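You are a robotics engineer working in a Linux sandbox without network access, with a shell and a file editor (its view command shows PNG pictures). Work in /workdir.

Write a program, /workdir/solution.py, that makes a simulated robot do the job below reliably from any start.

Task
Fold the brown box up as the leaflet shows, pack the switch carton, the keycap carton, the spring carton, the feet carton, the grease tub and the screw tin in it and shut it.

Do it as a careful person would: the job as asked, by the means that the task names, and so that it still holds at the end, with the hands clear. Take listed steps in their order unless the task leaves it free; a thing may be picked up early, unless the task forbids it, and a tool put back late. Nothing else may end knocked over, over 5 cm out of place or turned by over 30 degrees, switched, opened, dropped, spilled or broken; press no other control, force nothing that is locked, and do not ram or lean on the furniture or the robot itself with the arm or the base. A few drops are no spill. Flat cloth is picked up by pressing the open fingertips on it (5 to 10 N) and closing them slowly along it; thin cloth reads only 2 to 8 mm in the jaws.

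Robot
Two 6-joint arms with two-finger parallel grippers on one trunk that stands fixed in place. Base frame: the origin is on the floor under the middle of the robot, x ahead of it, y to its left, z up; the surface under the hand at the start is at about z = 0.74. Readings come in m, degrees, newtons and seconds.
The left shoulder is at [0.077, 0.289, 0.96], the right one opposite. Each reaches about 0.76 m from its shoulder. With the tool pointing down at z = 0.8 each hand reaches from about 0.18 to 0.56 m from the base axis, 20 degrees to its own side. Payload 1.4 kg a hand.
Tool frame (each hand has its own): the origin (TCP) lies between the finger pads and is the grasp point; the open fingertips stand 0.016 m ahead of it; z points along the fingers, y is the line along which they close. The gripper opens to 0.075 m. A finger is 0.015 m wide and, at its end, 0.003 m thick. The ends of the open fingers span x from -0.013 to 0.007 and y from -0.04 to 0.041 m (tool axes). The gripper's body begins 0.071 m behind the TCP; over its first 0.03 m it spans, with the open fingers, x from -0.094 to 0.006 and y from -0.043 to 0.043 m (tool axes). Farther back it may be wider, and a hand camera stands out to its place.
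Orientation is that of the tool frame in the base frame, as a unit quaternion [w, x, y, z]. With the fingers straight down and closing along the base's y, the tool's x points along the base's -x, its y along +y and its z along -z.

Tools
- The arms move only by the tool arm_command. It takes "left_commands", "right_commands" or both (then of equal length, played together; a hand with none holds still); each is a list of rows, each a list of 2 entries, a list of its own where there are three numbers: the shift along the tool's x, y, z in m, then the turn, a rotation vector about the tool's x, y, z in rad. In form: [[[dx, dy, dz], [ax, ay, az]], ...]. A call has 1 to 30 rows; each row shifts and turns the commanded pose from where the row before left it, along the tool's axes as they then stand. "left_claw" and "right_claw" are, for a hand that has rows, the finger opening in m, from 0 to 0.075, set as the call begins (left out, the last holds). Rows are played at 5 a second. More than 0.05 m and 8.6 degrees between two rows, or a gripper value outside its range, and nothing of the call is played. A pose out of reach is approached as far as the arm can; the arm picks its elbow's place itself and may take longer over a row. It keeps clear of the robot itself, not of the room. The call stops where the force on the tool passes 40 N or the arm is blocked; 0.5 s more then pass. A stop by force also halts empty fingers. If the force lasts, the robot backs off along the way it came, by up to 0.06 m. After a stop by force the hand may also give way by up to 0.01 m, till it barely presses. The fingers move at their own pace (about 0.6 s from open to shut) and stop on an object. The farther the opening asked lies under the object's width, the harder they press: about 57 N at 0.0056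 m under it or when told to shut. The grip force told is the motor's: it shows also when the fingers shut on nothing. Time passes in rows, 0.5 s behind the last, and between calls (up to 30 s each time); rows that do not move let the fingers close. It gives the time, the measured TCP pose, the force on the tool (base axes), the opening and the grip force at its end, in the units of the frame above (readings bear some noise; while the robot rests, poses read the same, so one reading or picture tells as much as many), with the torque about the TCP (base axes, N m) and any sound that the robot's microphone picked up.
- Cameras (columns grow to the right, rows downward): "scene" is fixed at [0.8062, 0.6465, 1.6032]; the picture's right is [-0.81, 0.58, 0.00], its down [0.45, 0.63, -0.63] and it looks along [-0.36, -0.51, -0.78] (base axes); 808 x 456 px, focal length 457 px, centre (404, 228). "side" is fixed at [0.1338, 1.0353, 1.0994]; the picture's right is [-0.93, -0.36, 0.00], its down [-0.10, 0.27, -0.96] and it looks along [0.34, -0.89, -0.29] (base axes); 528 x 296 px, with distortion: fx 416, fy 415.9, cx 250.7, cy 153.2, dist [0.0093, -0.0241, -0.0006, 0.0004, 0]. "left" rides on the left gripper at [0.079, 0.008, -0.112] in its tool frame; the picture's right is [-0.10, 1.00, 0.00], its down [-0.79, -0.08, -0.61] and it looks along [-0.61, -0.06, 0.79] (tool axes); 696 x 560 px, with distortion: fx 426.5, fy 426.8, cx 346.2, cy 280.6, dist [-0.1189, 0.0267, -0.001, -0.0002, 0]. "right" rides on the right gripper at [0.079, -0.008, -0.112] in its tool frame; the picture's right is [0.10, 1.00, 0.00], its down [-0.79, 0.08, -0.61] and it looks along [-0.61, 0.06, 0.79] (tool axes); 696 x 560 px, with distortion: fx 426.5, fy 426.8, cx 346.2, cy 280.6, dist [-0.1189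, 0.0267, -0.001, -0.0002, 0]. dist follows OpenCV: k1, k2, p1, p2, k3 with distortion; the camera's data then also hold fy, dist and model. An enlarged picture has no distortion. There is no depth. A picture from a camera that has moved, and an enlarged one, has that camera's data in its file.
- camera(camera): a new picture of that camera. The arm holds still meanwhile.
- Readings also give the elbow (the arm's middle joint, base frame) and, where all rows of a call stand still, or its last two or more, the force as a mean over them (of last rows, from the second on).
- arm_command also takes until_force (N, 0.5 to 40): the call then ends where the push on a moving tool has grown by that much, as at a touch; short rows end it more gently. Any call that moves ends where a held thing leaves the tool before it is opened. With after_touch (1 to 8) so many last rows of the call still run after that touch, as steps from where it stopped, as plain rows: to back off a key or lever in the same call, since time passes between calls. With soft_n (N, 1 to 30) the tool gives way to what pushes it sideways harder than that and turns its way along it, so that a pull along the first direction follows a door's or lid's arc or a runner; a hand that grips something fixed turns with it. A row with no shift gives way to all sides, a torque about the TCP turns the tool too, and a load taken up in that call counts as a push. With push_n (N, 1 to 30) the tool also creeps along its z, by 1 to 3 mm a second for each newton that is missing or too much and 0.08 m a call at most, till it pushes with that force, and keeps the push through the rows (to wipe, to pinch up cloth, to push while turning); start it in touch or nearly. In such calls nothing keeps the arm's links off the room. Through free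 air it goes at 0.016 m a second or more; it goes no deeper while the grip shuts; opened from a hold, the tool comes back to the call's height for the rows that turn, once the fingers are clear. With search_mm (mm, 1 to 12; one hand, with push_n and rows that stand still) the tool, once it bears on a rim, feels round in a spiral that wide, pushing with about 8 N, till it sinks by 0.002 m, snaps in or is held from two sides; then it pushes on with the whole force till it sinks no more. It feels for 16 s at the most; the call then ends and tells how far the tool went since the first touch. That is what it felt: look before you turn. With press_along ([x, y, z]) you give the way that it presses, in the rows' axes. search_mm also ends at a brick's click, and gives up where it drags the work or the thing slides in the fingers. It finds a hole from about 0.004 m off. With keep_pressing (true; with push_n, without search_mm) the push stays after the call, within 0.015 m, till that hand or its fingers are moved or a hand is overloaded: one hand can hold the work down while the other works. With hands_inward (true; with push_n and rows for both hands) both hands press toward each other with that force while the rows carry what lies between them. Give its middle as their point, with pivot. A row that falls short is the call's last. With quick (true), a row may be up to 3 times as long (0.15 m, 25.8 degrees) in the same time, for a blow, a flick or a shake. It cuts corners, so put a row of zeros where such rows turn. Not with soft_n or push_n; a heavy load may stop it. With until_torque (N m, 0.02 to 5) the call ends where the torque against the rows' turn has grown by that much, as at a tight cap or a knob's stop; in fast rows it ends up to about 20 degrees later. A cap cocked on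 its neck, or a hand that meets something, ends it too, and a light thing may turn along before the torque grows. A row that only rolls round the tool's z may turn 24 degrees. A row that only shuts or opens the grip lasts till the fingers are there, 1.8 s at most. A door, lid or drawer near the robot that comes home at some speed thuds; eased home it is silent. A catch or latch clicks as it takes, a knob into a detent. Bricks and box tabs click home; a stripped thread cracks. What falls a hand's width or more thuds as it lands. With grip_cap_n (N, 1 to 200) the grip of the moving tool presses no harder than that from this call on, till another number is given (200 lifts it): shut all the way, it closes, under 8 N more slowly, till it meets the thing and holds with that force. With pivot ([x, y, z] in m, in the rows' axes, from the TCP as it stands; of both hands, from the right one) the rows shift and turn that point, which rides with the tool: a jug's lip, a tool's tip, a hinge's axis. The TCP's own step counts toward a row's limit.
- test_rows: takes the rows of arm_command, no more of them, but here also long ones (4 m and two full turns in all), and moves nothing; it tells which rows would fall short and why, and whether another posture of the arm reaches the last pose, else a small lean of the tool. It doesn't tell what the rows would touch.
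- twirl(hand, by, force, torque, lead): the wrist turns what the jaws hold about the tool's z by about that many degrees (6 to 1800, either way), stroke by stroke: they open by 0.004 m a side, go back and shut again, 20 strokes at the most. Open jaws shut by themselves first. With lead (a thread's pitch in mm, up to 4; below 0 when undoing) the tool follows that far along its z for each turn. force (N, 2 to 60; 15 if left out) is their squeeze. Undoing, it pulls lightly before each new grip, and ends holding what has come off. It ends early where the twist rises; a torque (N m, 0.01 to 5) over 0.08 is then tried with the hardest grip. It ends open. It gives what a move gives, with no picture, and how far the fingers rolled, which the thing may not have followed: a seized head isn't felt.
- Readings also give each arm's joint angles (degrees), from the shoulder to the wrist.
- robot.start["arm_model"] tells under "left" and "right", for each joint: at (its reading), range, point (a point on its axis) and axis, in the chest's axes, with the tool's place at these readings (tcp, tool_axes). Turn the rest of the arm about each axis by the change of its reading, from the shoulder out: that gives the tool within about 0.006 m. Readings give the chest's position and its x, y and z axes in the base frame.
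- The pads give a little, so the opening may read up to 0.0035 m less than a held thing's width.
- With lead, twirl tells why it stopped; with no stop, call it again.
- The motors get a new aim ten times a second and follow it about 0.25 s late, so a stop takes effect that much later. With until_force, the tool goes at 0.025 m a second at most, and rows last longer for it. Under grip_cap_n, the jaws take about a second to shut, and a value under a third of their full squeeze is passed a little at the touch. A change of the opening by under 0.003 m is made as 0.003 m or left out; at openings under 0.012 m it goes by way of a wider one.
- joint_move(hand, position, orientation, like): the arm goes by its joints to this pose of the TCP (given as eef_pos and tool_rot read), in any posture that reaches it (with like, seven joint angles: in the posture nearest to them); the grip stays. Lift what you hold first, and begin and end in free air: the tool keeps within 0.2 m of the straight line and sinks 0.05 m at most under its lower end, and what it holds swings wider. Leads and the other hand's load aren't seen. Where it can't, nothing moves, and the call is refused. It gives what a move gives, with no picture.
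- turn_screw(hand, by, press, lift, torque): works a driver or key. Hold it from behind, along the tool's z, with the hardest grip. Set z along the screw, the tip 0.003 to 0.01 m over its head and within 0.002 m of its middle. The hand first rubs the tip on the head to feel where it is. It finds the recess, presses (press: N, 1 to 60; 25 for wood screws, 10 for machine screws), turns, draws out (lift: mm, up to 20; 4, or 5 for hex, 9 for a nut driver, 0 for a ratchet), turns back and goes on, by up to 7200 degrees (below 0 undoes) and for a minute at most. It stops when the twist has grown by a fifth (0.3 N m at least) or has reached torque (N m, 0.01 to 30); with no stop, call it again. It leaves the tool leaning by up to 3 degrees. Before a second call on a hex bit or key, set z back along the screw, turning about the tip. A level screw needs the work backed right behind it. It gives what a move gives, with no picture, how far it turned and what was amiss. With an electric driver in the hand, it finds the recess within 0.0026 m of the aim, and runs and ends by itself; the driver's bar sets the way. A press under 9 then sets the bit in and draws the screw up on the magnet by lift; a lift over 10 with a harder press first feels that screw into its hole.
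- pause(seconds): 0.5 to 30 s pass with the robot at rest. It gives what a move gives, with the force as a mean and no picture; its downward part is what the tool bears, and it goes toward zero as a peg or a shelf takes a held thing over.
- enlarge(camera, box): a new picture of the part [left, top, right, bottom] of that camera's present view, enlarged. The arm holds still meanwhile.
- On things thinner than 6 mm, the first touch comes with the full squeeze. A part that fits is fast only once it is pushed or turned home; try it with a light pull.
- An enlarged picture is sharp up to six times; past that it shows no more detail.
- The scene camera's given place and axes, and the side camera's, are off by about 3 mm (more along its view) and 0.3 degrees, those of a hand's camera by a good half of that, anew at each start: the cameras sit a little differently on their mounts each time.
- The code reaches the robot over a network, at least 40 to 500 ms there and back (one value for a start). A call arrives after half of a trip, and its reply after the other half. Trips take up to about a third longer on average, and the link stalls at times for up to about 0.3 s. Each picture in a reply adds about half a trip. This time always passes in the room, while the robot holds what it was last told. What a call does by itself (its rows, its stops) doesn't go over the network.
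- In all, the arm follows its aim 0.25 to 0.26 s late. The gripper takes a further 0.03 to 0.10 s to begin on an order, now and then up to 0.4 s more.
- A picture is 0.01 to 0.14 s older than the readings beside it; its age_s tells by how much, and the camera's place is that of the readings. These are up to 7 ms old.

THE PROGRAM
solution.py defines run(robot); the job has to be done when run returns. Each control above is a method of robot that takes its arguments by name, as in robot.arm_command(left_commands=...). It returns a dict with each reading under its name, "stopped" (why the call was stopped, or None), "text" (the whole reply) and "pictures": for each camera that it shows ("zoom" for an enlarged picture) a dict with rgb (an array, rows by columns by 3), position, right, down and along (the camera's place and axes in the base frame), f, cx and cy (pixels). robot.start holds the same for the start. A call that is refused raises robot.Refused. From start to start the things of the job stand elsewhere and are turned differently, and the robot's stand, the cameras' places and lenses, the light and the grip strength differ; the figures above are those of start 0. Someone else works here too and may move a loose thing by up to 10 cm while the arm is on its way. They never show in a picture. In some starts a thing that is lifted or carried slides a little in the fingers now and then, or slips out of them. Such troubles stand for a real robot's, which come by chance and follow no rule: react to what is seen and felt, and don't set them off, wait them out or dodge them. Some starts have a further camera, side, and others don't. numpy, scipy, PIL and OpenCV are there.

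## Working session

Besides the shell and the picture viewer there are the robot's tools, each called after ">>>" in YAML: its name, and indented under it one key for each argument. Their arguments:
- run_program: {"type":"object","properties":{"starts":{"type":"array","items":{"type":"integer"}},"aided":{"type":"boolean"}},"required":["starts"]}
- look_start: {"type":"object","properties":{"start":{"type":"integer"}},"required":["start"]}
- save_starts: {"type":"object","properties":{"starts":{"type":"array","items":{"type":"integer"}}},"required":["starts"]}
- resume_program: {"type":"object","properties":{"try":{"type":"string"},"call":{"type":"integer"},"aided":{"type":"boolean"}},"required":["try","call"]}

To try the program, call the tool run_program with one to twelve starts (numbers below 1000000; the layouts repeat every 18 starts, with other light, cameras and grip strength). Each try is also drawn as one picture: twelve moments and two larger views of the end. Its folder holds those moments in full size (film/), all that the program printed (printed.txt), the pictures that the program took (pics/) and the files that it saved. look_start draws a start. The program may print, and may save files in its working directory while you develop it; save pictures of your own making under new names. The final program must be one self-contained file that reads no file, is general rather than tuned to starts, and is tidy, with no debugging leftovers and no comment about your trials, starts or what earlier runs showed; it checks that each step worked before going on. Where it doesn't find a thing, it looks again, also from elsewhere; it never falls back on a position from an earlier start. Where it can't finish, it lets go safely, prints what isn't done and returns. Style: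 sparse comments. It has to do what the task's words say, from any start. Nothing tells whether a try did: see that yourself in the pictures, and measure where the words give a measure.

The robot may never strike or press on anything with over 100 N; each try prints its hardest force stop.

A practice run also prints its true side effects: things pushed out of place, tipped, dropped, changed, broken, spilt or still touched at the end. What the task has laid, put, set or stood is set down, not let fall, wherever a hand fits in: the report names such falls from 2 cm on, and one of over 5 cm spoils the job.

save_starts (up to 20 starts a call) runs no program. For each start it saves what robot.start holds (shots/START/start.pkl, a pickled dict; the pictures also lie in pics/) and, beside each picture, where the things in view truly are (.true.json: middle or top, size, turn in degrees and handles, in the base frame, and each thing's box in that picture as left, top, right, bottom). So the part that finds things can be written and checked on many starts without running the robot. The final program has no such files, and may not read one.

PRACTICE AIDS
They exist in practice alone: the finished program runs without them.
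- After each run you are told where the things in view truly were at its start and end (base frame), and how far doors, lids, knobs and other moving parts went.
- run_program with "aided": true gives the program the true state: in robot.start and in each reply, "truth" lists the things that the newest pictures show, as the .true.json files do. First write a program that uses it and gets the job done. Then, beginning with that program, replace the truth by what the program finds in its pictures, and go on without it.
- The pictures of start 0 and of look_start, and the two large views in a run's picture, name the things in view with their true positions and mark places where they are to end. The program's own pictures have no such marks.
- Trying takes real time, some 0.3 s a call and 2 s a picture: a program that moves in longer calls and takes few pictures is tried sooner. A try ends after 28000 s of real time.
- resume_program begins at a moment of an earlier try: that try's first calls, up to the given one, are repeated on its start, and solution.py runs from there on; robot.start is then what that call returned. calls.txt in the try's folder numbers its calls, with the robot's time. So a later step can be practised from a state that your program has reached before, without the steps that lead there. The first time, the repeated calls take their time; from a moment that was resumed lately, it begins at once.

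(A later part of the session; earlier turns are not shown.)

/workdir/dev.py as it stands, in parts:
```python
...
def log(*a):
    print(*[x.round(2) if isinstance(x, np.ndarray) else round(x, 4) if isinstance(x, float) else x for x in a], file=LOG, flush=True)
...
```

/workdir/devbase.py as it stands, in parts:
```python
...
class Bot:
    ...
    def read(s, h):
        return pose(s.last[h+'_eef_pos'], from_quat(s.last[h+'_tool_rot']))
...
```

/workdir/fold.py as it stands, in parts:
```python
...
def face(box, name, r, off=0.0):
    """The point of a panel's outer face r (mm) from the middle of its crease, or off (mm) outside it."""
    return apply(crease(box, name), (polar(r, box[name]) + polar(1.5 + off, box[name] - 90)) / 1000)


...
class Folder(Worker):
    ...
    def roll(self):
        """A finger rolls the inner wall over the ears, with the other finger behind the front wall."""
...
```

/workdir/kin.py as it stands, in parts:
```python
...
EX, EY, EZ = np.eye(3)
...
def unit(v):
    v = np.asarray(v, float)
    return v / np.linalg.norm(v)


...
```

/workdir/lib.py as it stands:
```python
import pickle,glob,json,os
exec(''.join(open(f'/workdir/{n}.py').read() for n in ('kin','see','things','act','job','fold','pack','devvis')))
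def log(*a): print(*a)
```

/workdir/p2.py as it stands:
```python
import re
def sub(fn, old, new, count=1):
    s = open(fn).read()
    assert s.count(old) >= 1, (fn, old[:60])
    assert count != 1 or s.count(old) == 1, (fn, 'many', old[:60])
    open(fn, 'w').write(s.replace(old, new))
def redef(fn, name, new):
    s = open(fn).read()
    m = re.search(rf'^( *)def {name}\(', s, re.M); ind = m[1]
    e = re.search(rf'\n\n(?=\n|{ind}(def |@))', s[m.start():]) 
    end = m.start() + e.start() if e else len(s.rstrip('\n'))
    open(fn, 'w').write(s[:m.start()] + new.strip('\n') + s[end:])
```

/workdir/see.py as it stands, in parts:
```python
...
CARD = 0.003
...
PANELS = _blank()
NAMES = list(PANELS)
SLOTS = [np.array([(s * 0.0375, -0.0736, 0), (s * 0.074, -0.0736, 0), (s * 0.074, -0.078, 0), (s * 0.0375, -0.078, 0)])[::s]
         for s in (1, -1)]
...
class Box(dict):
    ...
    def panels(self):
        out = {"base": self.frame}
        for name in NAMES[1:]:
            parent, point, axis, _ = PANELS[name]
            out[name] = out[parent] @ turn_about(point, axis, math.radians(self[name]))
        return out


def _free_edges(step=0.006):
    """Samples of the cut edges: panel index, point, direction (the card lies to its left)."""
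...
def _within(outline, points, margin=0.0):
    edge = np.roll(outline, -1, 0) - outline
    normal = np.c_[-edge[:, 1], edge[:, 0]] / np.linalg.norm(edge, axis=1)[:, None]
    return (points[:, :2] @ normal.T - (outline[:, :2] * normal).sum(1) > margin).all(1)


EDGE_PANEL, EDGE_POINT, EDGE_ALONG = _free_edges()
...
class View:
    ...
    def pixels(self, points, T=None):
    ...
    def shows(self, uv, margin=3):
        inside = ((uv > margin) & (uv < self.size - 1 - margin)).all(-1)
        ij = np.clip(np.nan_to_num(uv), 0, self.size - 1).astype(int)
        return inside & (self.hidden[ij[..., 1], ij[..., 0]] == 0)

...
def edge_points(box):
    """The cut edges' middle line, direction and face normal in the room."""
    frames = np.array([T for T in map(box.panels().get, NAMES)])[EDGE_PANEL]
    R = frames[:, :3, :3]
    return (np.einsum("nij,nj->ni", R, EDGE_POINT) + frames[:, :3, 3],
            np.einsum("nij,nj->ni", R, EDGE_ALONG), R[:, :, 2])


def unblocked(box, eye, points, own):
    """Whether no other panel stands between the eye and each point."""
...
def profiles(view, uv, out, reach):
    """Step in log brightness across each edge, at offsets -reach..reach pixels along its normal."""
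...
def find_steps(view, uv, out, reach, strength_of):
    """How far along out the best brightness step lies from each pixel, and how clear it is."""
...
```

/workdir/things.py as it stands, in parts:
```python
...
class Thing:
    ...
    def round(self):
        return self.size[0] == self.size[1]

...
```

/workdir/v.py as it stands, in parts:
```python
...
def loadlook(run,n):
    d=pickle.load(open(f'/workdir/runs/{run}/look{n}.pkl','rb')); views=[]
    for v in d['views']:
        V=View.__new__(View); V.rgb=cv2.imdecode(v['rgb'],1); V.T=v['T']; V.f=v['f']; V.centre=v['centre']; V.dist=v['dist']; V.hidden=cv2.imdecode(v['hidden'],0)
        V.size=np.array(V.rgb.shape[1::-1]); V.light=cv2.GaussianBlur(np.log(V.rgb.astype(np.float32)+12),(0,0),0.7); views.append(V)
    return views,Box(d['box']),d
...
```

View /workdir/tmp.png

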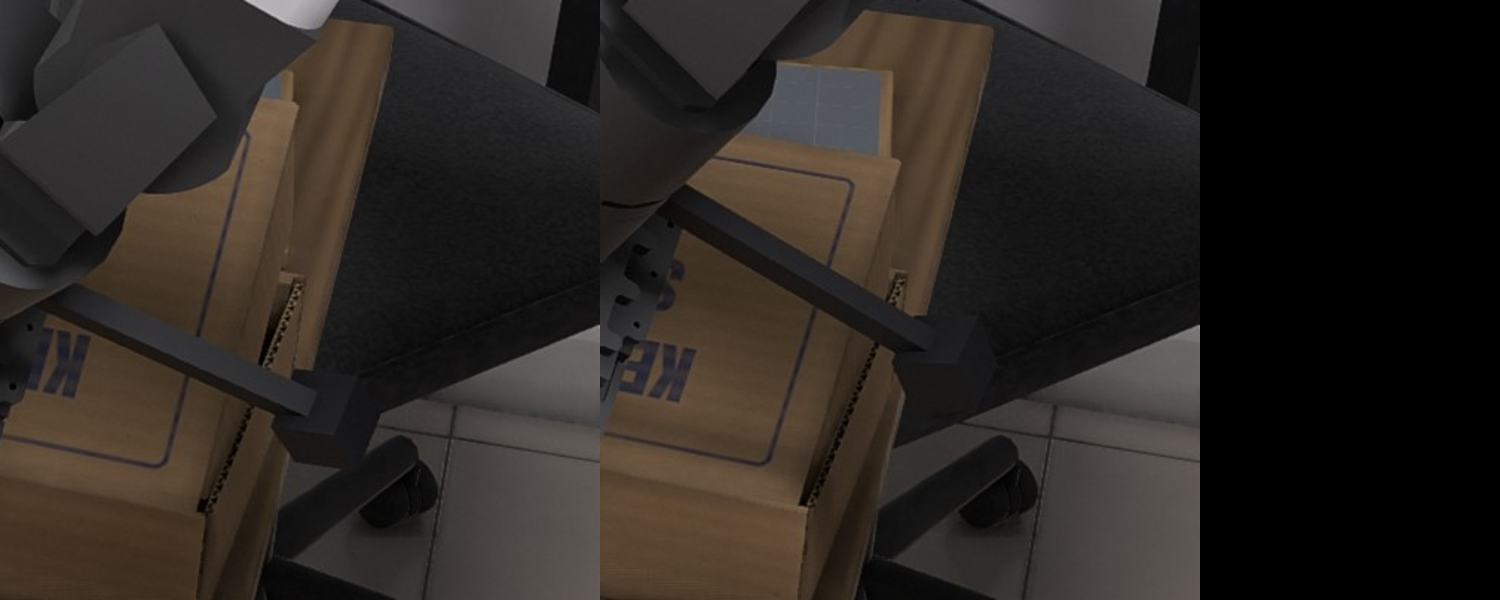

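```bash
cd /workdir && python3 v.py 084_start31 813 827 && sed -n 280,392p see.py && sed -n 438,461p see.py && cat v.py
```

```text
def fit(views, box, free, loose, reaches=(8, 5, 3, 2, 2), panels=None):
    """Fits the box's values named in free (name: spread) and the cameras.

    loose gives for each view None or (spread in m, spread in degrees, the point it turns about)."""
    keys = list(free)
    movers = [i for i, spread in enumerate(loose) if spread is not None]
    scale = np.r_[[free[k] for k in keys],
                  [v for i in movers for v in [loose[i][0]] * 3 + [math.radians(loose[i][1])] * 3]]
    starts = [view.T for view in views]

    def model(x):
        v = x * scale
        cameras = list(starts)
        for n, i in enumerate(movers):
            cameras[i] = nudge(starts[i], v[len(keys) + 6 * n:][:6], loose[i][2])
        return box.but({k: min(box[k] + d, STOPS.get(k, 360)) for k, d in zip(keys, v)}), cameras

    x, report = adjust(views, model, len(scale), reaches, panels)
    return model(x)[0], report


def tally(report, names=NAMES):
    """How many of these panels' edge samples were found, and how many were in sight."""
    return report.reshape(-1, 2, len(NAMES))[:, :, [NAMES.index(n) for n in names]].sum((0, 2))


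def share(report, names=NAMES):
    found, sought = tally(report, names)
    return found / max(sought, 1)


def merit(report):
    return report[:, 0].sum() - 0.45 * report[:, 1].sum()


def best_fit(views, boxes, free, loose, reaches, panels=None):
    """Of the fits begun at each of these boxes, the one whose edges show best; later ones must be clearly better."""
    starts, best = [view.T for view in views], None
    for box in boxes:
        for view, T in zip(views, starts):
            view.T = T
        box, report = fit(views, box, free, loose, reaches, panels)
        if best is None or merit(report) > merit(best[1]) + 1.5:
            best = box, report, [view.T for view in views]
    for view, T in zip(views, best[2]):
        view.T = T
    return best[:2]


def offspring(name):
    return [other for other in NAMES if name in lineage(other)]


def likely(views, box, name, shown):
    """Of all the states that a crease and those in a row with it can have, the few that suit the pictures best."""
    if name == "front":
        rims = {b: np.interp(b, (0, 140, 180), (0, 36, 82)) for b in range(0, 181, 5)}
        boxes = [box.but(front=a, rim=rim, inner=b - rim) for a in range(0, 91, 3) for b, rim in rims.items() if b <= 20 + 2 * a]
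    elif name == "back":
        boxes = [box.but(back=a, lid=b) for a in range(0, 91, 5) for b in range(0, 91, 4)]
    else:
        boxes = [box.but({name: a}) for a in range(-16, 105, 4)]
    scores = np.zeros(len(boxes))
    for view in views:
        maps = edge_maps(view, 4)
        maps = np.maximum(maps, 0.8 * np.roll(maps, 6, 0))
        for i, box in enumerate(boxes):
            uv, out = seen_edges(view, box, view.T, shown)[2:]
            single = np.unique(uv // 7, axis=0, return_index=True)[1]
            scores[i] += 0.4 * len(single) - map_score(view, maps, uv[single], out[single])
    return [boxes[i] for i in np.argsort(scores)[:12]]


def fit_folds(views, box, free, loose):
    """Fits the box; a crease whose spread in free is 8 degrees or more is sought over three times that, from LOST on everywhere."""
    unsure = [name for name in NAMES if free.get(name, 0) >= 8]
    starts = [view.T for view in views]
    for i, name in enumerate(unsure):
        later = [other for other in unsure[i + 1:] if free[name] >= LOST or other not in offspring(name)]
        shown = [panel for panel in NAMES if not set(later) & set(lineage(panel))]
        boxes = [box.but({name: box[name] + by}) for by in sorted(np.arange(-3, 3.1, 0.75) * free[name], key=abs)]
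        box = best_fit(views, boxes if free[name] < LOST else [box] + likely(views, box, name, shown),
                       {key: min(spread, 4) for key, spread in free.items() if key in PLACE or key in shown}, loose, (12, 7, 4, 2), shown)[0]
        for view, T in zip(views, starts):
            view.T = T
    return fit(views, box, {key: min(spread, 4) for key, spread in free.items()}, loose, (12, 8, 5, 3, 2, 2))


def refit(views, box, free, loose):
    """Fits the box. Creases whose panels don't show are sought more widely, and moved if more edges are found so."""
    def attempt(free):
        for view, T in zip(views, starts):
            view.T = T
        return *fit_folds(views, box, free, loose), [view.T for view in views]

    starts = [view.T for view in views]
    best = attempt(free)
    astray = {name: 10 for name in NAMES if free.get(name, 8) < 8
              and tally(best[1], offspring(name))[1] > 12 and share(best[1], offspring(name)) < 0.35}
    if astray:
        other = attempt(dict(free, **astray))
        log('astray', list(astray), tally(best[1]), tally(other[1]))
        if tally(other[1])[0] > tally(best[1])[0] + 10 and merit(other[1]) > merit(best[1]):
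            best = other
    for view, T in zip(views, best[2]):
        view.T = T
    return best[:2]


def lineage(name):
    return [name] + lineage(PANELS[name][0]) if name else []


def seek_box(view, box, span=0.16, degrees=45):
    """The place near the given one at which the box's edges best meet the picture's."""
    for step, turn, blur in ((0.007, 2.0, 2), (0.002, 0.6, 0)):
        maps = edge_maps(view, blur)
        shifts = np.arange(-span, span + 1e-6, step)
        shifts = np.array([(a, b, 0) for a in shifts for b in shifts])
        best = (-1, None)
        for yaw in box["yaw"] + np.arange(-degrees, degrees + 0.01, turn):
            turned = box.but(yaw=yaw)
            points, along, normal = edge_points(turned)
            side = np.sign(((view.T[:3, 3] - points) * normal).sum(1))
            points = points + normal * side[:, None] * CARD / 2
            keep = np.flatnonzero(unblocked(turned, view.T[:3, 3], points, EDGE_PANEL))[::2]
            points, along, side = points[keep], along[keep], side[keep]
            tangent = view.pixels(points + 0.001 * along) - view.pixels(points)
            out = np.c_[-tangent[:, 1], tangent[:, 0]] * side[:, None]
            score = map_score(view, maps, view.pixels(points + shifts[:, None]), out)
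            if score.max() > best[0]:
                dx, dy, _ = shifts[score.argmax()]
                best = (score.max(), turned.but(x=box["x"] + dx, y=box["y"] + dy))
        box, span, degrees = best[1], 1.5 * step, 1.5 * turn
    return box


import sys
from lib import *
def loadlook(run,n):
    d=pickle.load(open(f'/workdir/runs/{run}/look{n}.pkl','rb')); views=[]
    for v in d['views']:
        V=View.__new__(View); V.rgb=cv2.imdecode(v['rgb'],1); V.T=v['T']; V.f=v['f']; V.centre=v['centre']; V.dist=v['dist']; V.hidden=cv2.imdecode(v['hidden'],0)
        V.size=np.array(V.rgb.shape[1::-1]); V.light=cv2.GaussianBlur(np.log(V.rgb.astype(np.float32)+12),(0,0),0.7); views.append(V)
    return views,Box(d['box']),d
if __name__=='__main__':
    ims=[]
    for n in sys.argv[2:]:
        views,box,d=loadlook(sys.argv[1],n); ims+=[overlay(v,box) for v in views]
    tile(ims,'tmp.png',2,0.9)
```

View /workdir/tmp.png

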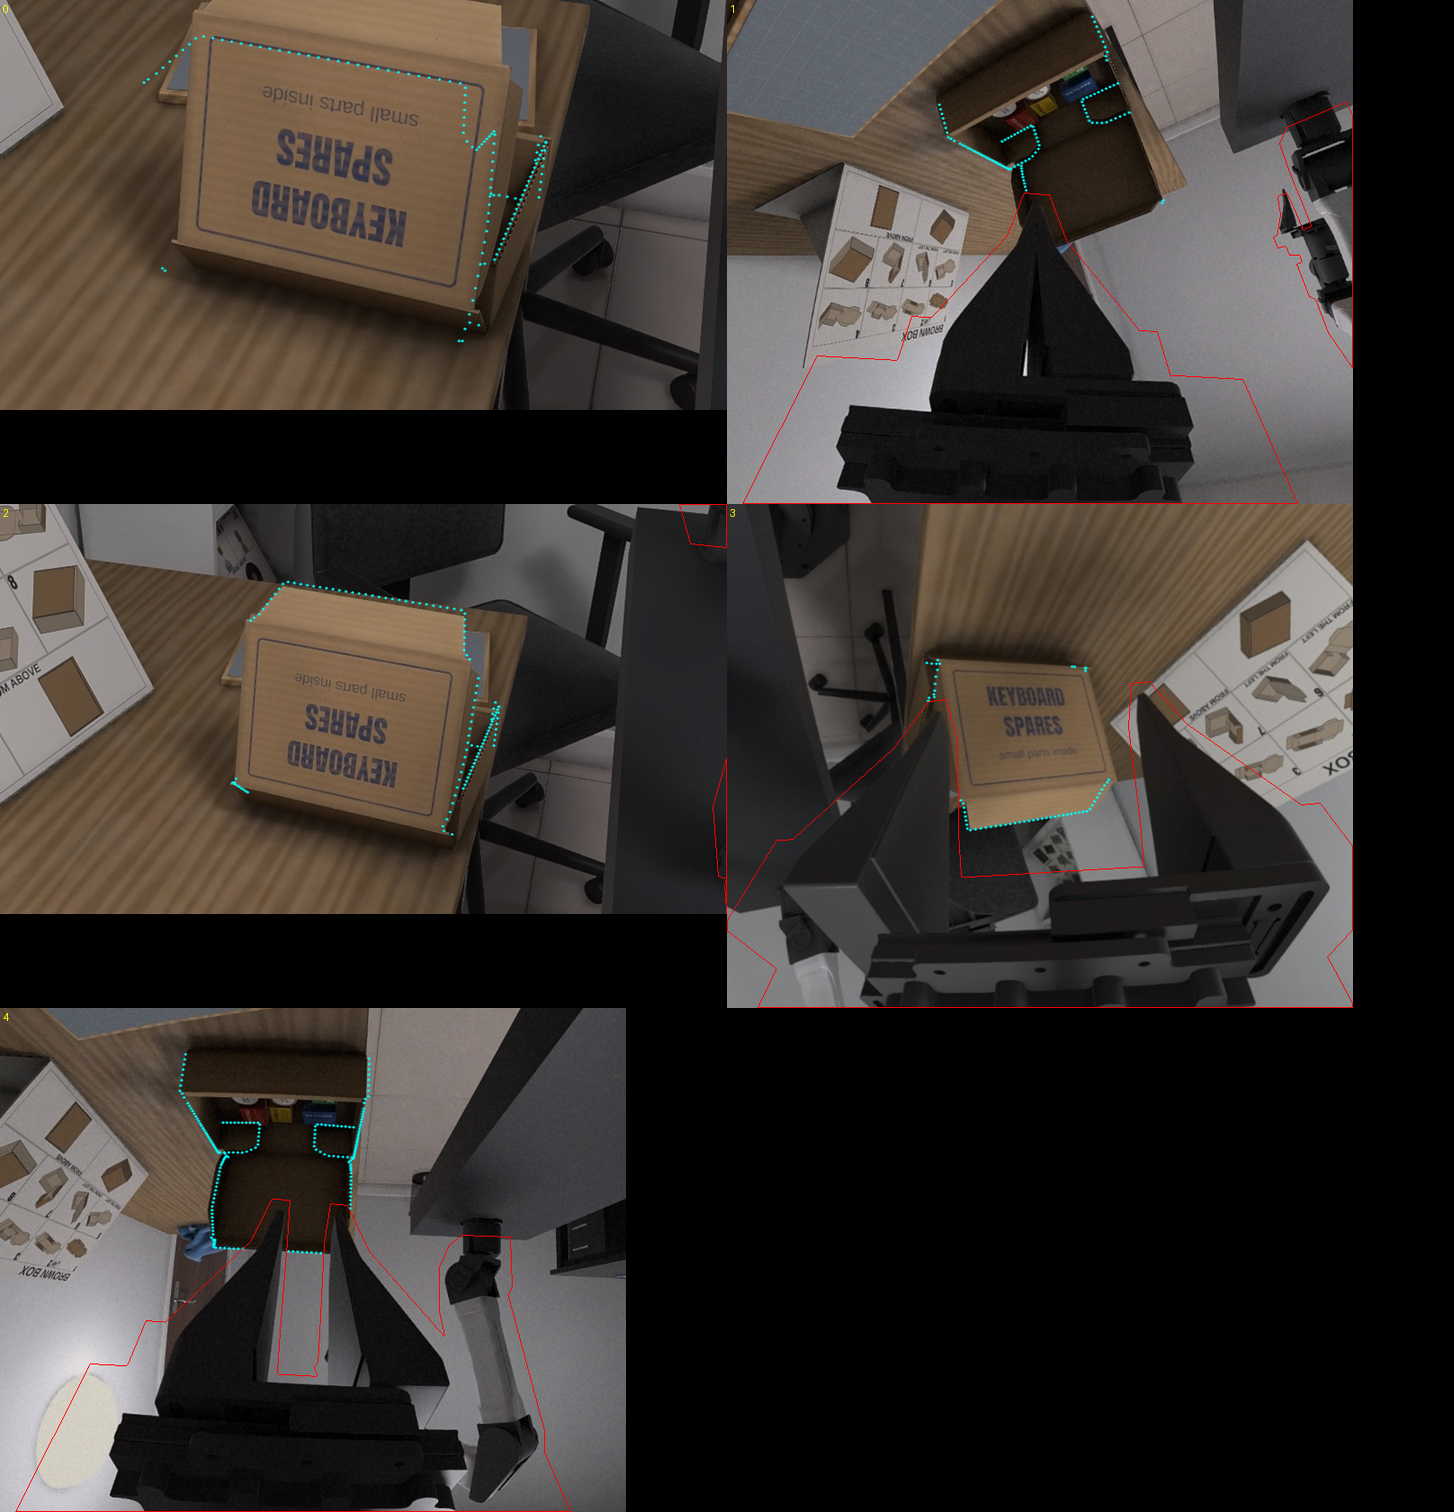

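```bash
cd /workdir && sed -n 1,100p see.py && sed -n 165,278p see.py && cat bench.py
```

```text
# ---------------------------------------------------------------- the box

TABLE = 0.74
CARD = 0.003
HALF = 0.0815
LOST = 30


def _blank():
    """Panels as name: (parent, hinge point, hinge axis, outline); flat, in mm.

    x runs from the near side to the far side, y from the front wall to the lid."""
    def mirrored(half):
        return half + [(-x, y) for x, y in reversed(half)]

    panels = {
        "base": (None, (0, 0), (1, 0), mirrored([(101.5, -81.5), (101.5, 81.5)])),
        "front": ("base", (0, -81.5), (-1, 0), mirrored([(102.5, -134.5), (102.5, -81.5)])),
        "rim": ("front", (0, -134.5), (-1, 0), mirrored([(98.7, -141.5), (98.7, -134.5)])),
        "inner": ("rim", (0, -141.5), (-1, 0), mirrored([(96, -192.7), (98.7, -141.5)])),
        "back": ("base", (0, 81.5), (1, 0), mirrored([(101.5, 81.5), (101.5, 134.5)])),
        "lid": ("back", (0, 134.5), (1, 0), mirrored([(97, 134.5), (97, 287.7)])),
        "tuck": ("lid", (0, 287.7), (1, 0), mirrored([(91.5, 287.7), (81, 331)])),
    }
    for name, s in (("near", -1), ("far", 1)):
        def side(points):
            return [(s * x, y) for x, y in points][::s]

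        ear = [(104.5, 78), (153, 78), (153, 119), (143, 138), (104.5, 138)]
        panels[name] = ("base", (s * 101.5, 0), (0, -s), side([(101.5, -78), (154.5, -78), (154.5, 78), (101.5, 78)]))
        panels[name + " front ear"] = (name, (0, -78), (-1, 0), side([(x, -y) for x, y in reversed(ear)]))
        panels[name + " back ear"] = (name, (0, 78), (1, 0), side(ear))
        panels[name + " wing"] = ("lid", (s * 97, 0), (0, -s), side(
            [(97, 141), (107, 143), (115, 149), (129, 167), (142.3, 191.5), (142.3, 263), (97, 281)]))
    return {name: (parent, np.r_[point, 0] / 1000, np.r_[axis, 0.0], np.c_[outline, np.zeros(len(outline))] / 1000)
            for name, (parent, point, axis, outline) in panels.items()}


PANELS = _blank()
NAMES = list(PANELS)
SLOTS = [np.array([(s * 0.0375, -0.0736, 0), (s * 0.074, -0.0736, 0), (s * 0.074, -0.078, 0), (s * 0.0375, -0.078, 0)])[::s]
         for s in (1, -1)]
PLACE = ("x", "y", "yaw", "z", "roll", "pitch")
STOPS = {"front": 91, "back": 91}


class Box(dict):
    """Where the base lies (m, degrees; z is that of its lower edge) and how far each crease is folded (degrees)."""

    def __init__(self, *args, **values):
        super().__init__({key: 0.0 for key in PLACE + tuple(NAMES[1:])})
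        self.update(*args, **values)

    def but(self, *args, **values):
        other = Box(self)
        other.update(*args, **values)
        return other

    @property
    def frame(self):
        R = Rot.from_euler("ZYX", [self["yaw"], self["pitch"], self["roll"]], degrees=True).as_matrix()
        return pose([self["x"], self["y"], TABLE + CARD / 2 + self["z"] + HALF * abs(R[2, 1])], R)

    def panels(self):
        out = {"base": self.frame}
        for name in NAMES[1:]:
            parent, point, axis, _ = PANELS[name]
            out[name] = out[parent] @ turn_about(point, axis, math.radians(self[name]))
        return out


def _free_edges(step=0.006):
    """Samples of the cut edges: panel index, point, direction (the card lies to its left)."""
    index, points, directions = [], [], []
    loops = [(i, PANELS[name][3]) for i, name in enumerate(NAMES)] + [(0, slot) for slot in SLOTS]
    for k, (i, loop) in enumerate(loops):
        for a, b in zip(loop, np.roll(loop, -1, 0)):
            length = np.linalg.norm(b - a)
            d = (b - a) / length
            n = int(length / step)
            for p in a + np.outer((np.arange(n) + 0.5) / max(n, 1), b - a):
                beyond = p + 0.0005 * np.cross(d, EZ)
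                if k < len(NAMES) and any(_within(PANELS[m][3], beyond[None])[0] for m in NAMES):
                    continue
                index.append(i), points.append(p), directions.append(d)
    return np.array(index), np.array(points), np.array(directions)


def _within(outline, points, margin=0.0):
    edge = np.roll(outline, -1, 0) - outline
    normal = np.c_[-edge[:, 1], edge[:, 0]] / np.linalg.norm(edge, axis=1)[:, None]
    return (points[:, :2] @ normal.T - (outline[:, :2] * normal).sum(1) > margin).all(1)


EDGE_PANEL, EDGE_POINT, EDGE_ALONG = _free_edges()


# ---------------------------------------------------------------- pictures
# ---------------------------------------------------------------- fitting the box to pictures

def edge_points(box):
    """The cut edges' middle line, direction and face normal in the room."""
    frames = np.array([T for T in map(box.panels().get, NAMES)])[EDGE_PANEL]
    R = frames[:, :3, :3]
    return (np.einsum("nij,nj->ni", R, EDGE_POINT) + frames[:, :3, 3],
            np.einsum("nij,nj->ni", R, EDGE_ALONG), R[:, :, 2])


def unblocked(box, eye, points, own):
    """Whether no other panel stands between the eye and each point."""
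    clear = np.ones(len(points), bool)
    frames = box.panels()
    for i, name in enumerate(NAMES):
        T = inv(frames[name])
        e, p = apply(T, eye), apply(T, points)
        with np.errstate(divide="ignore", invalid="ignore"):
            t = (e[2] - np.sign(e[2]) * CARD / 2) / (e[2] - p[:, 2])
        behind = (t > 0) & (t < 1) & (np.abs(p[:, 2] - np.sign(e[2]) * CARD / 2) > 0.0008) & (own != i)
        clear &= ~(behind & _within(PANELS[name][3], e + np.nan_to_num(t)[:, None] * (p - e), -0.0015))
    return clear


def seen_edges(view, box, T, panels=None):
    """The edges of the faces turned to the camera: index, side of the card, pixel, normal out of the face."""
    points, along, normal = edge_points(box)
    ray = T[:3, 3] - points
    facing = (ray * normal).sum(1) / np.linalg.norm(ray, axis=1)
    side = np.sign(facing)
    points = points + normal * side[:, None] * CARD / 2
    uv = view.pixels(points, T)
    tangent = view.pixels(points + 0.001 * along, T) - uv
    length = np.linalg.norm(tangent, axis=1)
    out = np.c_[-tangent[:, 1], tangent[:, 0]] * (side / np.maximum(length, 1e-6))[:, None]
    depth = -ray @ T[:3, 2]
    ok = (np.abs(facing) > 0.02) & (depth > 0.03) & (length * depth > 0.00025 * view.f[0]) & view.shows(uv)
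    if panels is not None:
        ok &= np.isin(EDGE_PANEL, [NAMES.index(name) for name in panels])
    ok[ok] = unblocked(box, T[:3, 3], points[ok], EDGE_PANEL[ok])
    return np.flatnonzero(ok), side[ok], uv[ok], out[ok]


def profiles(view, uv, out, reach):
    """Step in log brightness across each edge, at offsets -reach..reach pixels along its normal."""
    steps = np.arange(-reach - 1, reach + 1.01, 0.5)
    tangent = np.c_[-out[:, 1], out[:, 0]]
    grid = uv[:, None, None] + steps[None, :, None, None] * out[:, None, None] \
        + np.array([-2.0, 0, 2.0])[None, None, :, None] * tangent[:, None, None]
    light = view.sample(view.light, grid).mean(2)
    return steps[2:-2], light[:, :-4] - light[:, 4:]


def nudge(T, d, about):
    """T moved by d[:3] and turned by the rotation vector d[3:] round a point."""
    R = Rot.from_rotvec(d[3:]).as_matrix()
    return pose(about + d[:3] - R @ about, R) @ T


def adjust(views, model, count, reaches, panels=None):
    """Fits count unknowns of spread 1 so that the box's edges meet those in the pictures.

    model(x) gives the box and each view's camera frame. Returns x and, per view and
    panel, how many edge samples were found and how many were in sight."""
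    x = np.zeros(count)
    for reach in reaches:
        box, cameras = model(x)
        matches = []
        for view, T in zip(views, cameras):
            index, side, uv, out = seen_edges(view, box, T, panels)
            # Close to a camera the coarse passes search over more pixels.
            per_mm = view.f[0] / 1000 / ((edge_points(box)[0][index] - T[:3, 3]) @ T[:3, 2])
            scale = np.clip(per_mm, 1, min(reach / 2, 4))[:, None]
            shift, weight = find_steps(view, uv, out * scale, reach, lambda step: np.maximum(step, -0.6 * step))
            matches.append((index, side, uv + shift[:, None] * out * scale, out / scale, weight))

        def misses(x):
            box, cameras = model(x)
            points, _, normal = edge_points(box)
            return np.concatenate([
                ((view.pixels(points[index] + normal[index] * side[:, None] * CARD / 2, T) - uv) * out).sum(1)
                for view, T, (index, side, uv, out, _) in zip(views, cameras, matches)])

        x = robust_step(misses, x, np.concatenate([m[4] for m in matches]), reach)
    miss = np.split(np.abs(misses(x)), np.cumsum([len(m[0]) for m in matches])[:-1])
    report = np.array([[np.bincount(EDGE_PANEL[m[0]], w, len(NAMES)) for w in ((d < 1.3) * m[4], None)]
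                       for m, d in zip(matches, miss)])
    for view, T in zip(views, model(x)[1]):
        view.T = T
    return x, report


def find_steps(view, uv, out, reach, strength_of):
    """How far along out the best brightness step lies from each pixel, and how clear it is."""
    if len(uv) == 0:
        return np.zeros(0), np.zeros(0)
    offsets, step = profiles(view, uv, out, reach)
    strength = strength_of(step.mean(2))
    best = (np.minimum(strength, 0.25 + 0.2 * strength) * np.exp(-0.5 * (offsets / reach) ** 2)).argmax(1)
    best = np.clip(best, 1, len(offsets) - 2)
    a, b, c = (strength[np.arange(len(best)), best + k] for k in (-1, 0, 1))
    shift = offsets[best] + 0.5 * np.clip((a - c) / np.minimum(2 * (a - 2 * b + c), -1e-6), -1, 1)
    return shift, np.clip((b - 0.02) / 0.08, 0, 1) * (b >= 0.97 * np.maximum(a, c))


def robust_step(misses, x, weights, reach):
    miss = misses(x)
    J = np.column_stack([(misses(x + 1e-3 * e) - miss) / 1e-3 for e in np.eye(len(x))])
    dx = np.zeros(len(x))
    for width in np.geomspace(reach, max(0.25 * reach, 0.6), 6):
        w = weights / (1 + ((miss + J @ dx) / width) ** 2) ** 2 / (1 + width) ** 2
        dx = -np.linalg.solve(J.T @ (w[:, None] * J) + np.eye(len(x)), J.T @ (w * miss) + x)
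    return x + dx

import sys,glob,os,time
from v import *
import multiprocessing as mp, lib
lib.log=lambda *a:None
def old_refit(views, box, free, loose):
    starts = [view.T for view in views]
    b, report = fit_folds(views, box, free, loose)
    astray = {name: 10 for name in NAMES if free.get(name, 8) < 8
              and tally(report, offspring(name))[1] > 12 and share(report, offspring(name)) < 0.35}
    if astray:
        for view, T in zip(views, starts): view.T = T
        b, report = fit_folds(views, box, dict(free, **astray), loose)
    return b, report
F = globals().get('refit', old_refit)
def cases():
    out=[]
    for run in ['078_start4','078_start6','078_start7','080_start5','080_start9','080_start10']:
        L=open(f'runs/{run}/log.txt').read().split('\n')
        for i,l in enumerate(L):
            w=l.split()
            if l.startswith('look') and '/' in w[3] and w[4][0]=='[' and not L[i-1].startswith('astray') and L[i-1].startswith('choose the') and 'panel' in L[i-1]:
                sh,n=w[3].split('/')
                if float(sh)>=0.5 and int(n)>50: out.append((run,int(w[1]),L[i-1].split('choose the ')[1].split(' panel')[0]))
    return out
def px(v,b,ref,T,idx,out,name):
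    m=np.isin(EDGE_PANEL[idx],[NAMES.index(name)])
    if m.sum()<5: m[:]=True
    P=edge_points(ref)[0][idx]; depth=(P-T[:3,3])@T[:3,2]
    d=((v.pixels(edge_points(b)[0][idx])-v.pixels(P,T))*out).sum(1)*depth/v.f[0]*1000
    return np.sqrt(np.mean(d[m]**2))
def one(a):
    run,n,name,k=a
    views,ref,d=loadlook(run,n); rng=np.random.default_rng(n+k)
    Ts=[v.T for v in views]
    free={m:2 for m in NAMES[1:] if ref[m] and not (ref[m] in (90,82,98))}
    free.update(dict(x=0.006,y=0.006,yaw=2.0),**d['free'])
    g=[1,2.5][k%2]
    box=ref.but({m:ref[m]+rng.normal()*s*g*(0.7 if m not in PLACE else 0.25) for m,s in free.items()})
    about=Ts[1][:3,3]+0.135*Ts[1][:3,2]
    views[1].T=nudge(Ts[1],g*rng.normal(size=6)*np.r_[[0.0012]*3,[0.005]*3],about)
    def rel(b,T): return apply(inv(T)@b.panels()[name],PANELS[name][3].mean(0))
    e0=np.linalg.norm(rel(box,views[1].T)-rel(ref,Ts[1]))
    t=time.time(); idx,side,uv,out=seen_edges(views[1],ref,Ts[1]); b,rep=F(views,box,free,[None,(0.002,0.5,about)])
    return name,g,1000*e0,px(views[1],b,ref,Ts[1],idx,out,name),time.time()-t,run,n
if __name__=='__main__':
    C=[c+(k,) for c in cases() for k in range(4)]
    with mp.Pool(2) as p: R=p.map(one,C,4)
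    for g in (1,2.5):
        e0=np.array([r[2] for r in R if r[1]==g]); e=np.array([r[3] for r in R if r[1]==g])
        print(g,len(e),'prior median',np.median(e0).round(1),'post median',np.median(e).round(2),'>2mm',(e>2).sum(),'>4mm',(e>4).sum(),'>8mm',(e>8).sum(),'time',np.mean([r[4] for r in R if r[1]==g]).round(2))
    if len(sys.argv)>1: print([(r[0],r[1],round(r[2]),round(r[3]),r[5][4:],r[6]) for r in R if r[3]>4])
```

```bash
cd /workdir && sed -n 70,140p dev.py; cat devvis.py | head -70; cat lib.py; sed -n 393,437p see.py; grep -n "EDGE_\|edge_points" *.py | grep -v "^t[0-9]\|^e[0-9]\|solution\|_old\|_v[12]\|^see.py\|^h[12]\|^p[123]"
```

```text
    import traceback
    job = begin(robot)
    try:
        experiment(job)
    except Exception:
        log(traceback.format_exc()[-900:]); print('FAILED')
    finally:
        finish()
def check(job, views, report, free, arm):
    msg = ''
    if getattr(job.rig, 'truth', None):
        try:
            tb = true_box(job.rig.truth); b = job.box
            msg = f"err {1000*(b['x']-tb['x']):.1f} {1000*(b['y']-tb['y']):.1f} {b['yaw']-tb['yaw']:.1f} " + ' '.join(f"{k}={b[k]:.0f}/{tb[k]:.0f}" if k in tb.known else f"{k}={b[k]:.0f}/?" for k in NAMES[1:] if k in free or (k in tb.known and abs(b[k] - tb[k]) > 4))
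        except Exception as e: msg = repr(e)
    else: msg = ' '.join(f"{k}={job.box[k]:.3g}" for k in free)
    fx = (1000 * (apply(arm.fix, arm.now[:3, 3]) - arm.now[:3, 3])).round(1) if arm else ''
    log('look', job.rig.calls, ' '.join(f'{share(r):.2f}/{int(r[1].sum())}' for r in report), fx, short(msg))
    if KEEPVIEWS:
        pickle.dump(dict(views=[dict(rgb=cv2.imencode('.jpg', v.rgb, [1, 95])[1], T=v.T, f=v.f, centre=v.centre, dist=v.dist, hidden=cv2.imencode('.png', v.hidden)[1]) for v in views], box=dict(job.box), free=free, truth=getattr(job.rig, 'truth', None)), open(f'look{job.rig.calls}.pkl', 'wb'))
KEEPVIEWS = True
def tilt(job, arm, name):
    T = inv(crease(job.box, name)) @ arm.now; w = arm.opening / 2
    tips = sorted([1000 * apply(T, TIP + [0, s * w, 0]) for s in (1, -1)], key=lambda p: p[0])
    log('      in', tips[0][[0, 2]].round(1), 'out', tips[1][[0, 2]].round(1), 'open', round(2000 * w, 1), 'grip', job.rig.reply[arm.name + '_grasp_force'], 'F', arm.force)

def keep(job, view, name=None):
    tr = {t['name']: t for t in getattr(job.rig, 'truth', None) or []}
    msg = ''
    for k, t in job.known().items():
        if name in (None, k):
            e = (1000 * (t.middle - tr[k]['centre'])).round(0).astype(int).tolist() if k in tr else '?'
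            msg += f" {k[:3]} {'P' if k in job.packed else 'L'} {t.score:.2f} {e}" + (f" {(math.degrees(math.atan2(t.T[1, 0], t.T[0, 0])) - tr[k]['yaw'] + 90) % 180 - 90:.0f}" if k in tr and not t.round else '')
    log('things', job.rig.calls, name or '', msg)
    v = view
    pickle.dump(dict(views=[dict(rgb=cv2.imencode('.jpg', v.rgb, [1, 95])[1], T=v.T, f=v.f, centre=v.centre, dist=v.dist, hidden=cv2.imencode('.png', v.hidden)[1])], box=dict(job.box), name=name, truth=getattr(job.rig, 'truth', None)), open(f'things{job.rig.calls}.pkl', 'wb'))

Job.first, Job.last, STRICT = 0, 99, False
def fine(job, label):
    snap(job, label, (0, -72, 30), 0.28)
    t = {t['name'][10:]: t['now'] for t in getattr(job.rig, 'truth', None) or [] if 'now' in t}
    try: f, r, i = t['front wall'], t['wall top'], t['inner wall']
    except KeyError: return
    a = np.radians(np.cumsum([f, r, i])); L = np.array([53, 7, 54])
    log(f'      f {f} r {r} i {i}  tab y {-81.5 - L @ np.cos(a):.2f} z {L @ np.sin(a):.2f} open {1000 * job.right.opening:.1f} grip', job.rig.reply['right_grasp_force'], 'clicks', job.rig.clicks)
from PIL import Image, ImageDraw
def overlay(view,box,scale=1,name=None):
    im=cv2.resize(view.rgb,None,fx=scale,fy=scale,interpolation=cv2.INTER_CUBIC)
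    idx,side,uv,out=seen_edges(view,box,view.T)
    for p in (uv+0.5)*scale-0.5: cv2.circle(im,(int(round(p[0]*16)),int(round(p[1]*16))),14,(0,255,255),-1,cv2.LINE_AA,4)
    h=cv2.resize(view.hidden,None,fx=scale,fy=scale,interpolation=cv2.INTER_NEAREST)
    cs,_=cv2.findContours(h,cv2.RETR_LIST,cv2.CHAIN_APPROX_SIMPLE); cv2.drawContours(im,cs,-1,(255,0,0),1)
    if name: Image.fromarray(im).save(name)
    return im
def tile(ims,out,cols=3,scale=1.0,labels=None):
    w=int(max(i.shape[1] for i in ims)*scale); h=int(max(i.shape[0] for i in ims)*scale)
    M=Image.new('RGB',(w*cols,h*((len(ims)+cols-1)//cols)))
    for j,i in enumerate(ims):
        I=Image.fromarray(i).resize((int(i.shape[1]*scale),int(i.shape[0]*scale)),Image.LANCZOS)
        ImageDraw.Draw(I).text((3,3),str(labels[j] if labels else j),fill='yellow')
        M.paste(I,((j%cols)*w,(j//cols)*h))
    M.save(out)
def true_box(things):
    th={t['name']:t for t in things}
    b=th['brown box']; box=Box(x=b['centre'][0],y=b['centre'][1],yaw=b['yaw'])
    M={'left side':'near','right side':'far','left front ear':'near front ear','left back ear':'near back ear','right front ear':'far front ear','right back ear':'far back ear','front wall':'front','wall top':'rim','inner wall':'inner','back wall':'back','lid':'lid','left lid wing':'near wing','right lid wing':'far wing'}
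    got={}
    for n,t in th.items():
        if 'now' in t:
            k=M.get(n[10:],'tuck'); box[k]=t['now']; got[k]=t
    def res(v):
        P=box.but(x=v[0],y=v[1],yaw=v[2]).panels()
        r=[np.array(b['centre'][:2])-v[:2],[(b['yaw']-v[2])*0.001]]
        for k,t in got.items():
            if k in('near','far','front','back'): 
                r.append(apply(P[k],PANELS[k][1])[:2]-t['pivot'][:2]); r.append((np.array(t['axis'])[:2]-(P[k][:3,:3]@PANELS[k][2])[:2])*0.1)
            elif k in ('rim','inner') and 'front' in got and 'rim' in got: r.append(apply(P[k],PANELS[k][1])[:2]-t['pivot'][:2])
        return np.concatenate(r)
    v=least_squares(res,[box['x'],box['y'],box['yaw']],x_scale=[.001,.001,1]).x
    box.update(x=v[0],y=v[1],yaw=v[2]); box.known=list(got)
    return box

def draw_thing(im,view,t):
    for p in view.pixels(apply(t.T,next(t.edges()))): cv2.circle(im,(int(p[0]*16),int(p[1]*16)),12,(255,0,255) if t.score<0.6 else (0,255,255),-1,cv2.LINE_AA,4)
import pickle,glob,json,os
exec(''.join(open(f'/workdir/{n}.py').read() for n in ('kin','see','things','act','job','fold','pack','devvis')))
def log(*a): print(*a)
def edge_maps(view, blur, grey=None):
    """For 12 directions, how sharply the picture darkens that way."""
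    grey = view.light.mean(2) if grey is None else grey
    gx, gy = (cv2.Sobel(grey, cv2.CV_32F, *d) / 4 for d in ((1, 0), (0, 1)))
    size = np.hypot(gx, gy) + 1e-6
    strong = np.clip((size - 0.03) / 0.12, 0, 1) * (view.hidden == 0)
    maps = []
    for a in np.radians(np.arange(0, 360, 30)):
        m = strong * np.clip(-(gx * math.cos(a) + gy * math.sin(a)) / size, 0, 1) ** 6
        k = 2 * int(blur) + 1
        maps.append(cv2.GaussianBlur(cv2.dilate(m.astype(np.float32), np.ones((k, k))), (0, 0), 0.5 + blur / 2))
    return np.array(maps)


def map_score(view, maps, uv, out):
    """Sum of the edge maps at pixels uv (..., n, 2) whose outward normals are out."""
    way = np.round(np.arctan2(out[..., 1], out[..., 0]) / math.radians(30)).astype(int) % 12
    ij = np.round(uv).astype(int)
    inside = ((ij >= 0) & (ij < view.size)).all(-1)
    ij = np.clip(ij, 0, view.size - 1)
    return (maps[way, ij[..., 1], ij[..., 0]] * inside).sum(-1)


def seek_camera(view, box, pixels=60, degrees=6):
    """Turns the camera to where the box's edges best meet the picture's."""
    index, side, uv, out = seen_edges(view, box, view.T)
    if len(index) < 10:
        return
    points = edge_points(box)[0][index]
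    maps = edge_maps(view, 3)
    step = 4 / view.f[0]
    pans = np.arange(-(pixels // 4), pixels // 4 + 1) * step
    best = (-1, None)
    for roll in np.radians(np.arange(-degrees, degrees + 0.1, 1.5)):
        def turned(a, b):
            return view.T @ pose([0, 0, 0], Rot.from_rotvec([a, b, roll]).as_matrix())
        base = view.pixels(points, turned(0, 0))
        da, db = ((view.pixels(points, turned(*d)) - base) / 0.02 for d in ((0.02, 0), (0, 0.02)))
        score = map_score(view, maps, base + pans[:, None, None, None] * da + pans[None, :, None, None] * db, out)
        i, j = np.unravel_index(score.argmax(), score.shape)
        if score[i, j] > best[0]:
            best = (score[i, j], turned(pans[i], pans[j]))
    view.T = best[1]


bench.py:26:    m=np.isin(EDGE_PANEL[idx],[NAMES.index(name)])
bench.py:28:    P=edge_points(ref)[0][idx]; depth=(P-T[:3,3])@T[:3,2]
bench.py:29:    d=((v.pixels(edge_points(b)[0][idx])-v.pixels(P,T))*out).sum(1)*depth/v.f[0]*1000
ed.py:7:            close = view.f[0] / FINE / ((edge_points(box)[0][index] - T[:3, 3]) @ T[:3, 2])
job.py:270:        points = apply(inv(B), edge_points(box)[0] + EZ * CARD / 2)
job.py:371:        uv = scene.pixels(edge_points(self.box)[0])
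```

```bash
cd /workdir && cp see.py see_v2.py && sed -n 266,296p job.py && cat > ed2.py <<'EOF'
from p2 import *
redef('see.py','_free_edges','''def _edges(step=0.006):
    """Samples of the panels' edges: panel, panel beyond (itself at a cut edge), point, direction (the card lies to its left)."""
    samples = []
    loops = [(i, PANELS[name][3]) for i, name in enumerate(NAMES)] + [(0, slot) for slot in SLOTS]
    for k, (i, loop) in enumerate(loops):
        for a, b in zip(loop, np.roll(loop, -1, 0)):
            n, d = int(np.linalg.norm(b - a) / step), unit(b - a)
            out = np.cross(d, EZ) * (k < len(NAMES))
            for p in a + np.outer((np.arange(n) + 0.5) / max(n, 1), b - a):
                beyond = [j for j, name in enumerate(NAMES) if out.any() and _within(PANELS[name][3], p[None] + 0.0005 * out)[0]]
                samples.append((i, beyond[0], p + out * FOLD, d) if beyond else (i, i, p, d))
    return map(np.array, zip(*samples))
''')
sub('see.py','EDGE_PANEL, EDGE_POINT, EDGE_ALONG = _free_edges()','EDGE_PANEL, EDGE_BEYOND, EDGE_POINT, EDGE_ALONG = _edges()\nCUT = EDGE_PANEL == EDGE_BEYOND')
sub('see.py','HALF = 0.0815','FOLD = 0.0015\nHALF = 0.0815')
sub('see.py','"""The cut edges\' middle line','"""The edges\' middle line')
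redef('see.py','seen_edges','''def facing_edges(box, eye):
    """The cut edges of the faces turned to an eye and the folds in its outline: index, side of the card, point, direction."""
    points, along, normal = edge_points(box)
    beyond = np.array([T[:3, 2] for T in map(box.panels().get, NAMES)])[EDGE_BEYOND]
    ray = (eye - points) / np.linalg.norm(eye - points, axis=1)[:, None]
    facing = (ray * normal).sum(1)
    side = np.sign(facing)
    points = points + normal * side[:, None] * CARD / 2
    ok = (np.abs(facing) > 0.02) & (CUT | (facing < 0) & ((ray * beyond).sum(1) > 0.05) & ((normal * beyond).sum(1) < 0.75))
    ok[ok] = unblocked(box, eye, points[ok], EDGE_PANEL[ok])
    return np.flatnonzero(ok), side[ok], points[ok], along[ok]


def seen_edges(view, box, T, panels=NAMES):
    """The edges that a picture shows: index, side of the card, pixel, normal out of the face."""
    index, side, points, along = facing_edges(box, T[:3, 3])
    uv = view.pixels(points, T)
    tangent = view.pixels(points + 0.001 * along, T) - uv
    length = np.linalg.norm(tangent, axis=1)
    out = np.c_[-tangent[:, 1], tangent[:, 0]] * (side / np.maximum(length, 1e-6))[:, None]
    depth = (points - T[:3, 3]) @ T[:3, 2]
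    ok = (depth > 0.03) & (length * depth > 0.00025 * view.f[0]) & view.shows(uv)
    ok &= np.isin(EDGE_PANEL[index], [NAMES.index(name) for name in panels])
    return index[ok], side[ok], uv[ok], out[ok]
''')
sub('see.py','''            points, along, normal = edge_points(turned)
            side = np.sign(((view.T[:3, 3] - points) * normal).sum(1))
            points = points + normal * side[:, None] * CARD / 2
            keep = np.flatnonzero(unblocked(turned, view.T[:3, 3], points, EDGE_PANEL))[::2]
            points, along, side = points[keep], along[keep], side[keep]
''','''            _, side, points, along = (values[::2] for values in facing_edges(turned, view.T[:3, 3]))
''')
s=open('see.py').read().replace('panels=None','panels=NAMES'); open('see.py','w').write(s)
sub('job.py','edge_points(box)[0] + EZ * CARD / 2','edge_points(box)[0][CUT] + EZ * CARD / 2')
sub('job.py','uv = scene.pixels(edge_points(self.box)[0])','uv = scene.pixels(edge_points(self.box)[0][CUT])')
EOF
python3 ed2.py && cat > t61.py <<'EOF'
from v import *
import collections
R=collections.defaultdict(list)
for run in ['084_start30','084_start32','084_start31','080_start9','078_start7','078_start6']:
    L=open(f'runs/{run}/log.txt').read().split('\n')
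    for l in L:
        w=l.split()
        if l.startswith('look') and float(w[2].split('/')[0])>0.6:
            views,box,d=loadlook(run,int(w[1]))
            for k,v in enumerate(views):
                idx,side,uv,out=seen_edges(v,box,v.T); m=~CUT[idx]
                if m.sum()<4: continue
                idx,uv,out=idx[m],uv[m],out[m]
                per=v.f[0]/1000/((edge_points(box)[0][idx]-v.T[:3,3])@v.T[:3,2])
                sh,wt=find_steps(v,uv,out*per[:,None],4,lambda s:np.abs(s))
                pol=profiles(v,uv+sh[:,None]*out*per[:,None],out,1)[1].mean(2)[:,2]
                for i,s,w_,p in zip(idx,sh,wt,pol): R[NAMES[EDGE_PANEL[i]],NAMES[EDGE_BEYOND[i]],min(k,1)].append((s,w_,p))
for k,v in sorted(R.items()):
    v=np.array(v); g=v[:,1]>0.5
    if len(v)>150 and g.sum()>10: print(k,len(v),'clear',g.mean().round(2),'shift mm',np.percentile(v[g,0],[15,50,85]).round(1),'brighter inside',(v[g,2]>0).mean().round(2))
EOF
python3 t61.py
```

```text
    def calibrate(self, views):
        """Finds the joints' zero errors and the blank's place that together explain the hand cameras' views."""
        box, B = self.box, self.box.frame
        spread = np.radians([1, 1.5, 2, 3, 2, 3])
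        points = apply(inv(B), edge_points(box)[0] + EZ * CARD / 2)
        seen = {view: seen_edges(view, box, view.T) for arm in views for view in views[arm]}

        def placed(x):
            return box.but(x=box["x"] + 0.005 * x[0], y=box["y"] + 0.005 * x[1], yaw=box["yaw"] + 0.4 * x[2])

        def misses(x):
            out, moved = [x], apply(placed(x).frame, points)
            for arm, zero in zip(views, x[3:].reshape(2, 6) * spread):
                for view in views[arm]:
                    index, _, uv, normal = seen[view]
                    miss = ((view.pixels(moved[index], arm.chain.forward(view.q + zero) @ arm.mount) - uv) * normal).sum(1)
                    out.append(miss * 1.5 / math.sqrt(len(miss)) * (1 + np.mean(miss ** 2) / 16) ** -0.3)
            return np.concatenate(out)

        result = least_squares(misses, np.zeros(15))
        log('calibration', result.x, 'px', np.array([np.linalg.norm(m) / 1.5 for m in np.split(result.fun[15:], np.cumsum([len(s[0]) for s in seen.values()])[:-1])]))
        self.box = placed(result.x)
        self.offset = (B - self.box.frame)[:3, 3]
        for arm, zero in zip(views, result.x[3:].reshape(2, 6) * spread):
            arm.zero = zero
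        view = self.overview()
        view.T = self.box.frame @ inv(B) @ view.T
        report = fit([view], self.box, {}, [(0.004, 0.3, self.box.frame[:3, 3])])[1]
        self.rig.fixed["scene"].T = view.T @ inv(view.told) @ self.rig.fixed["scene"].told
        log('scene', share(report))

('far', 'base', 0) 1277 clear 0.81 shift mm [-2.3 -0.7  1. ] brighter inside 0.84
('far', 'base', 1) 184 clear 0.86 shift mm [-0.9  0.4  1.1] brighter inside 0.98
('far', 'far back ear', 0) 211 clear 0.74 shift mm [-1.2 -0.3  0.6] brighter inside 0.13
('far back ear', 'far', 0) 337 clear 0.76 shift mm [-2.2 -1.7 -0.6] brighter inside 0.96
('far wing', 'lid', 0) 250 clear 0.81 shift mm [-2.1 -0.2  0.3] brighter inside 0.02
('front', 'base', 0) 753 clear 0.86 shift mm [-1.2 -0.1  1.1] brighter inside 0.88
('front', 'base', 1) 450 clear 0.75 shift mm [-2.  -0.5  1.1] brighter inside 0.83
('lid', 'far wing', 0) 436 clear 0.81 shift mm [-0.8 -0.3  0.7] brighter inside 0.19
('lid', 'far wing', 1) 206 clear 0.79 shift mm [-1.6 -0.5  0.9] brighter inside 0.35
('lid', 'near wing', 0) 395 clear 0.84 shift mm [-1.7 -0.5  0.6] brighter inside 0.45
('near', 'base', 0) 1800 clear 0.84 shift mm [-2.1 -1.   0.1] brighter inside 0.95
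('near', 'base', 1) 761 clear 0.84 shift mm [-2.5 -1.4  0.1] brighter inside 0.86
('near', 'near front ear', 0) 267 clear 0.79 shift mm [-1.3  0.2  1.9] brighter inside 0.42
('near back ear', 'near', 0) 233 clear 0.85 shift mm [-1.6 -0.9 -0.2] brighter inside 0.8
('rim', 'front', 0) 1267 clear 0.82 shift mm [-0.8 -0.1  0.6] brighter inside 0.79
('rim', 'front', 1) 649 clear 0.88 shift mm [-1.  -0.3  0.5] brighter inside 0.87
('rim', 'inner', 0) 639 clear 0.51 shift mm [-3.2 -2.1 -0.6] brighter inside 0.42
('rim', 'inner', 1) 610 clear 0.59 shift mm [-3.  -1.6  0.1] brighter inside 0.71
('tuck', 'lid', 0) 210 clear 0.96 shift mm [-0.9 -0.6 -0.4] brighter inside 1.0
```

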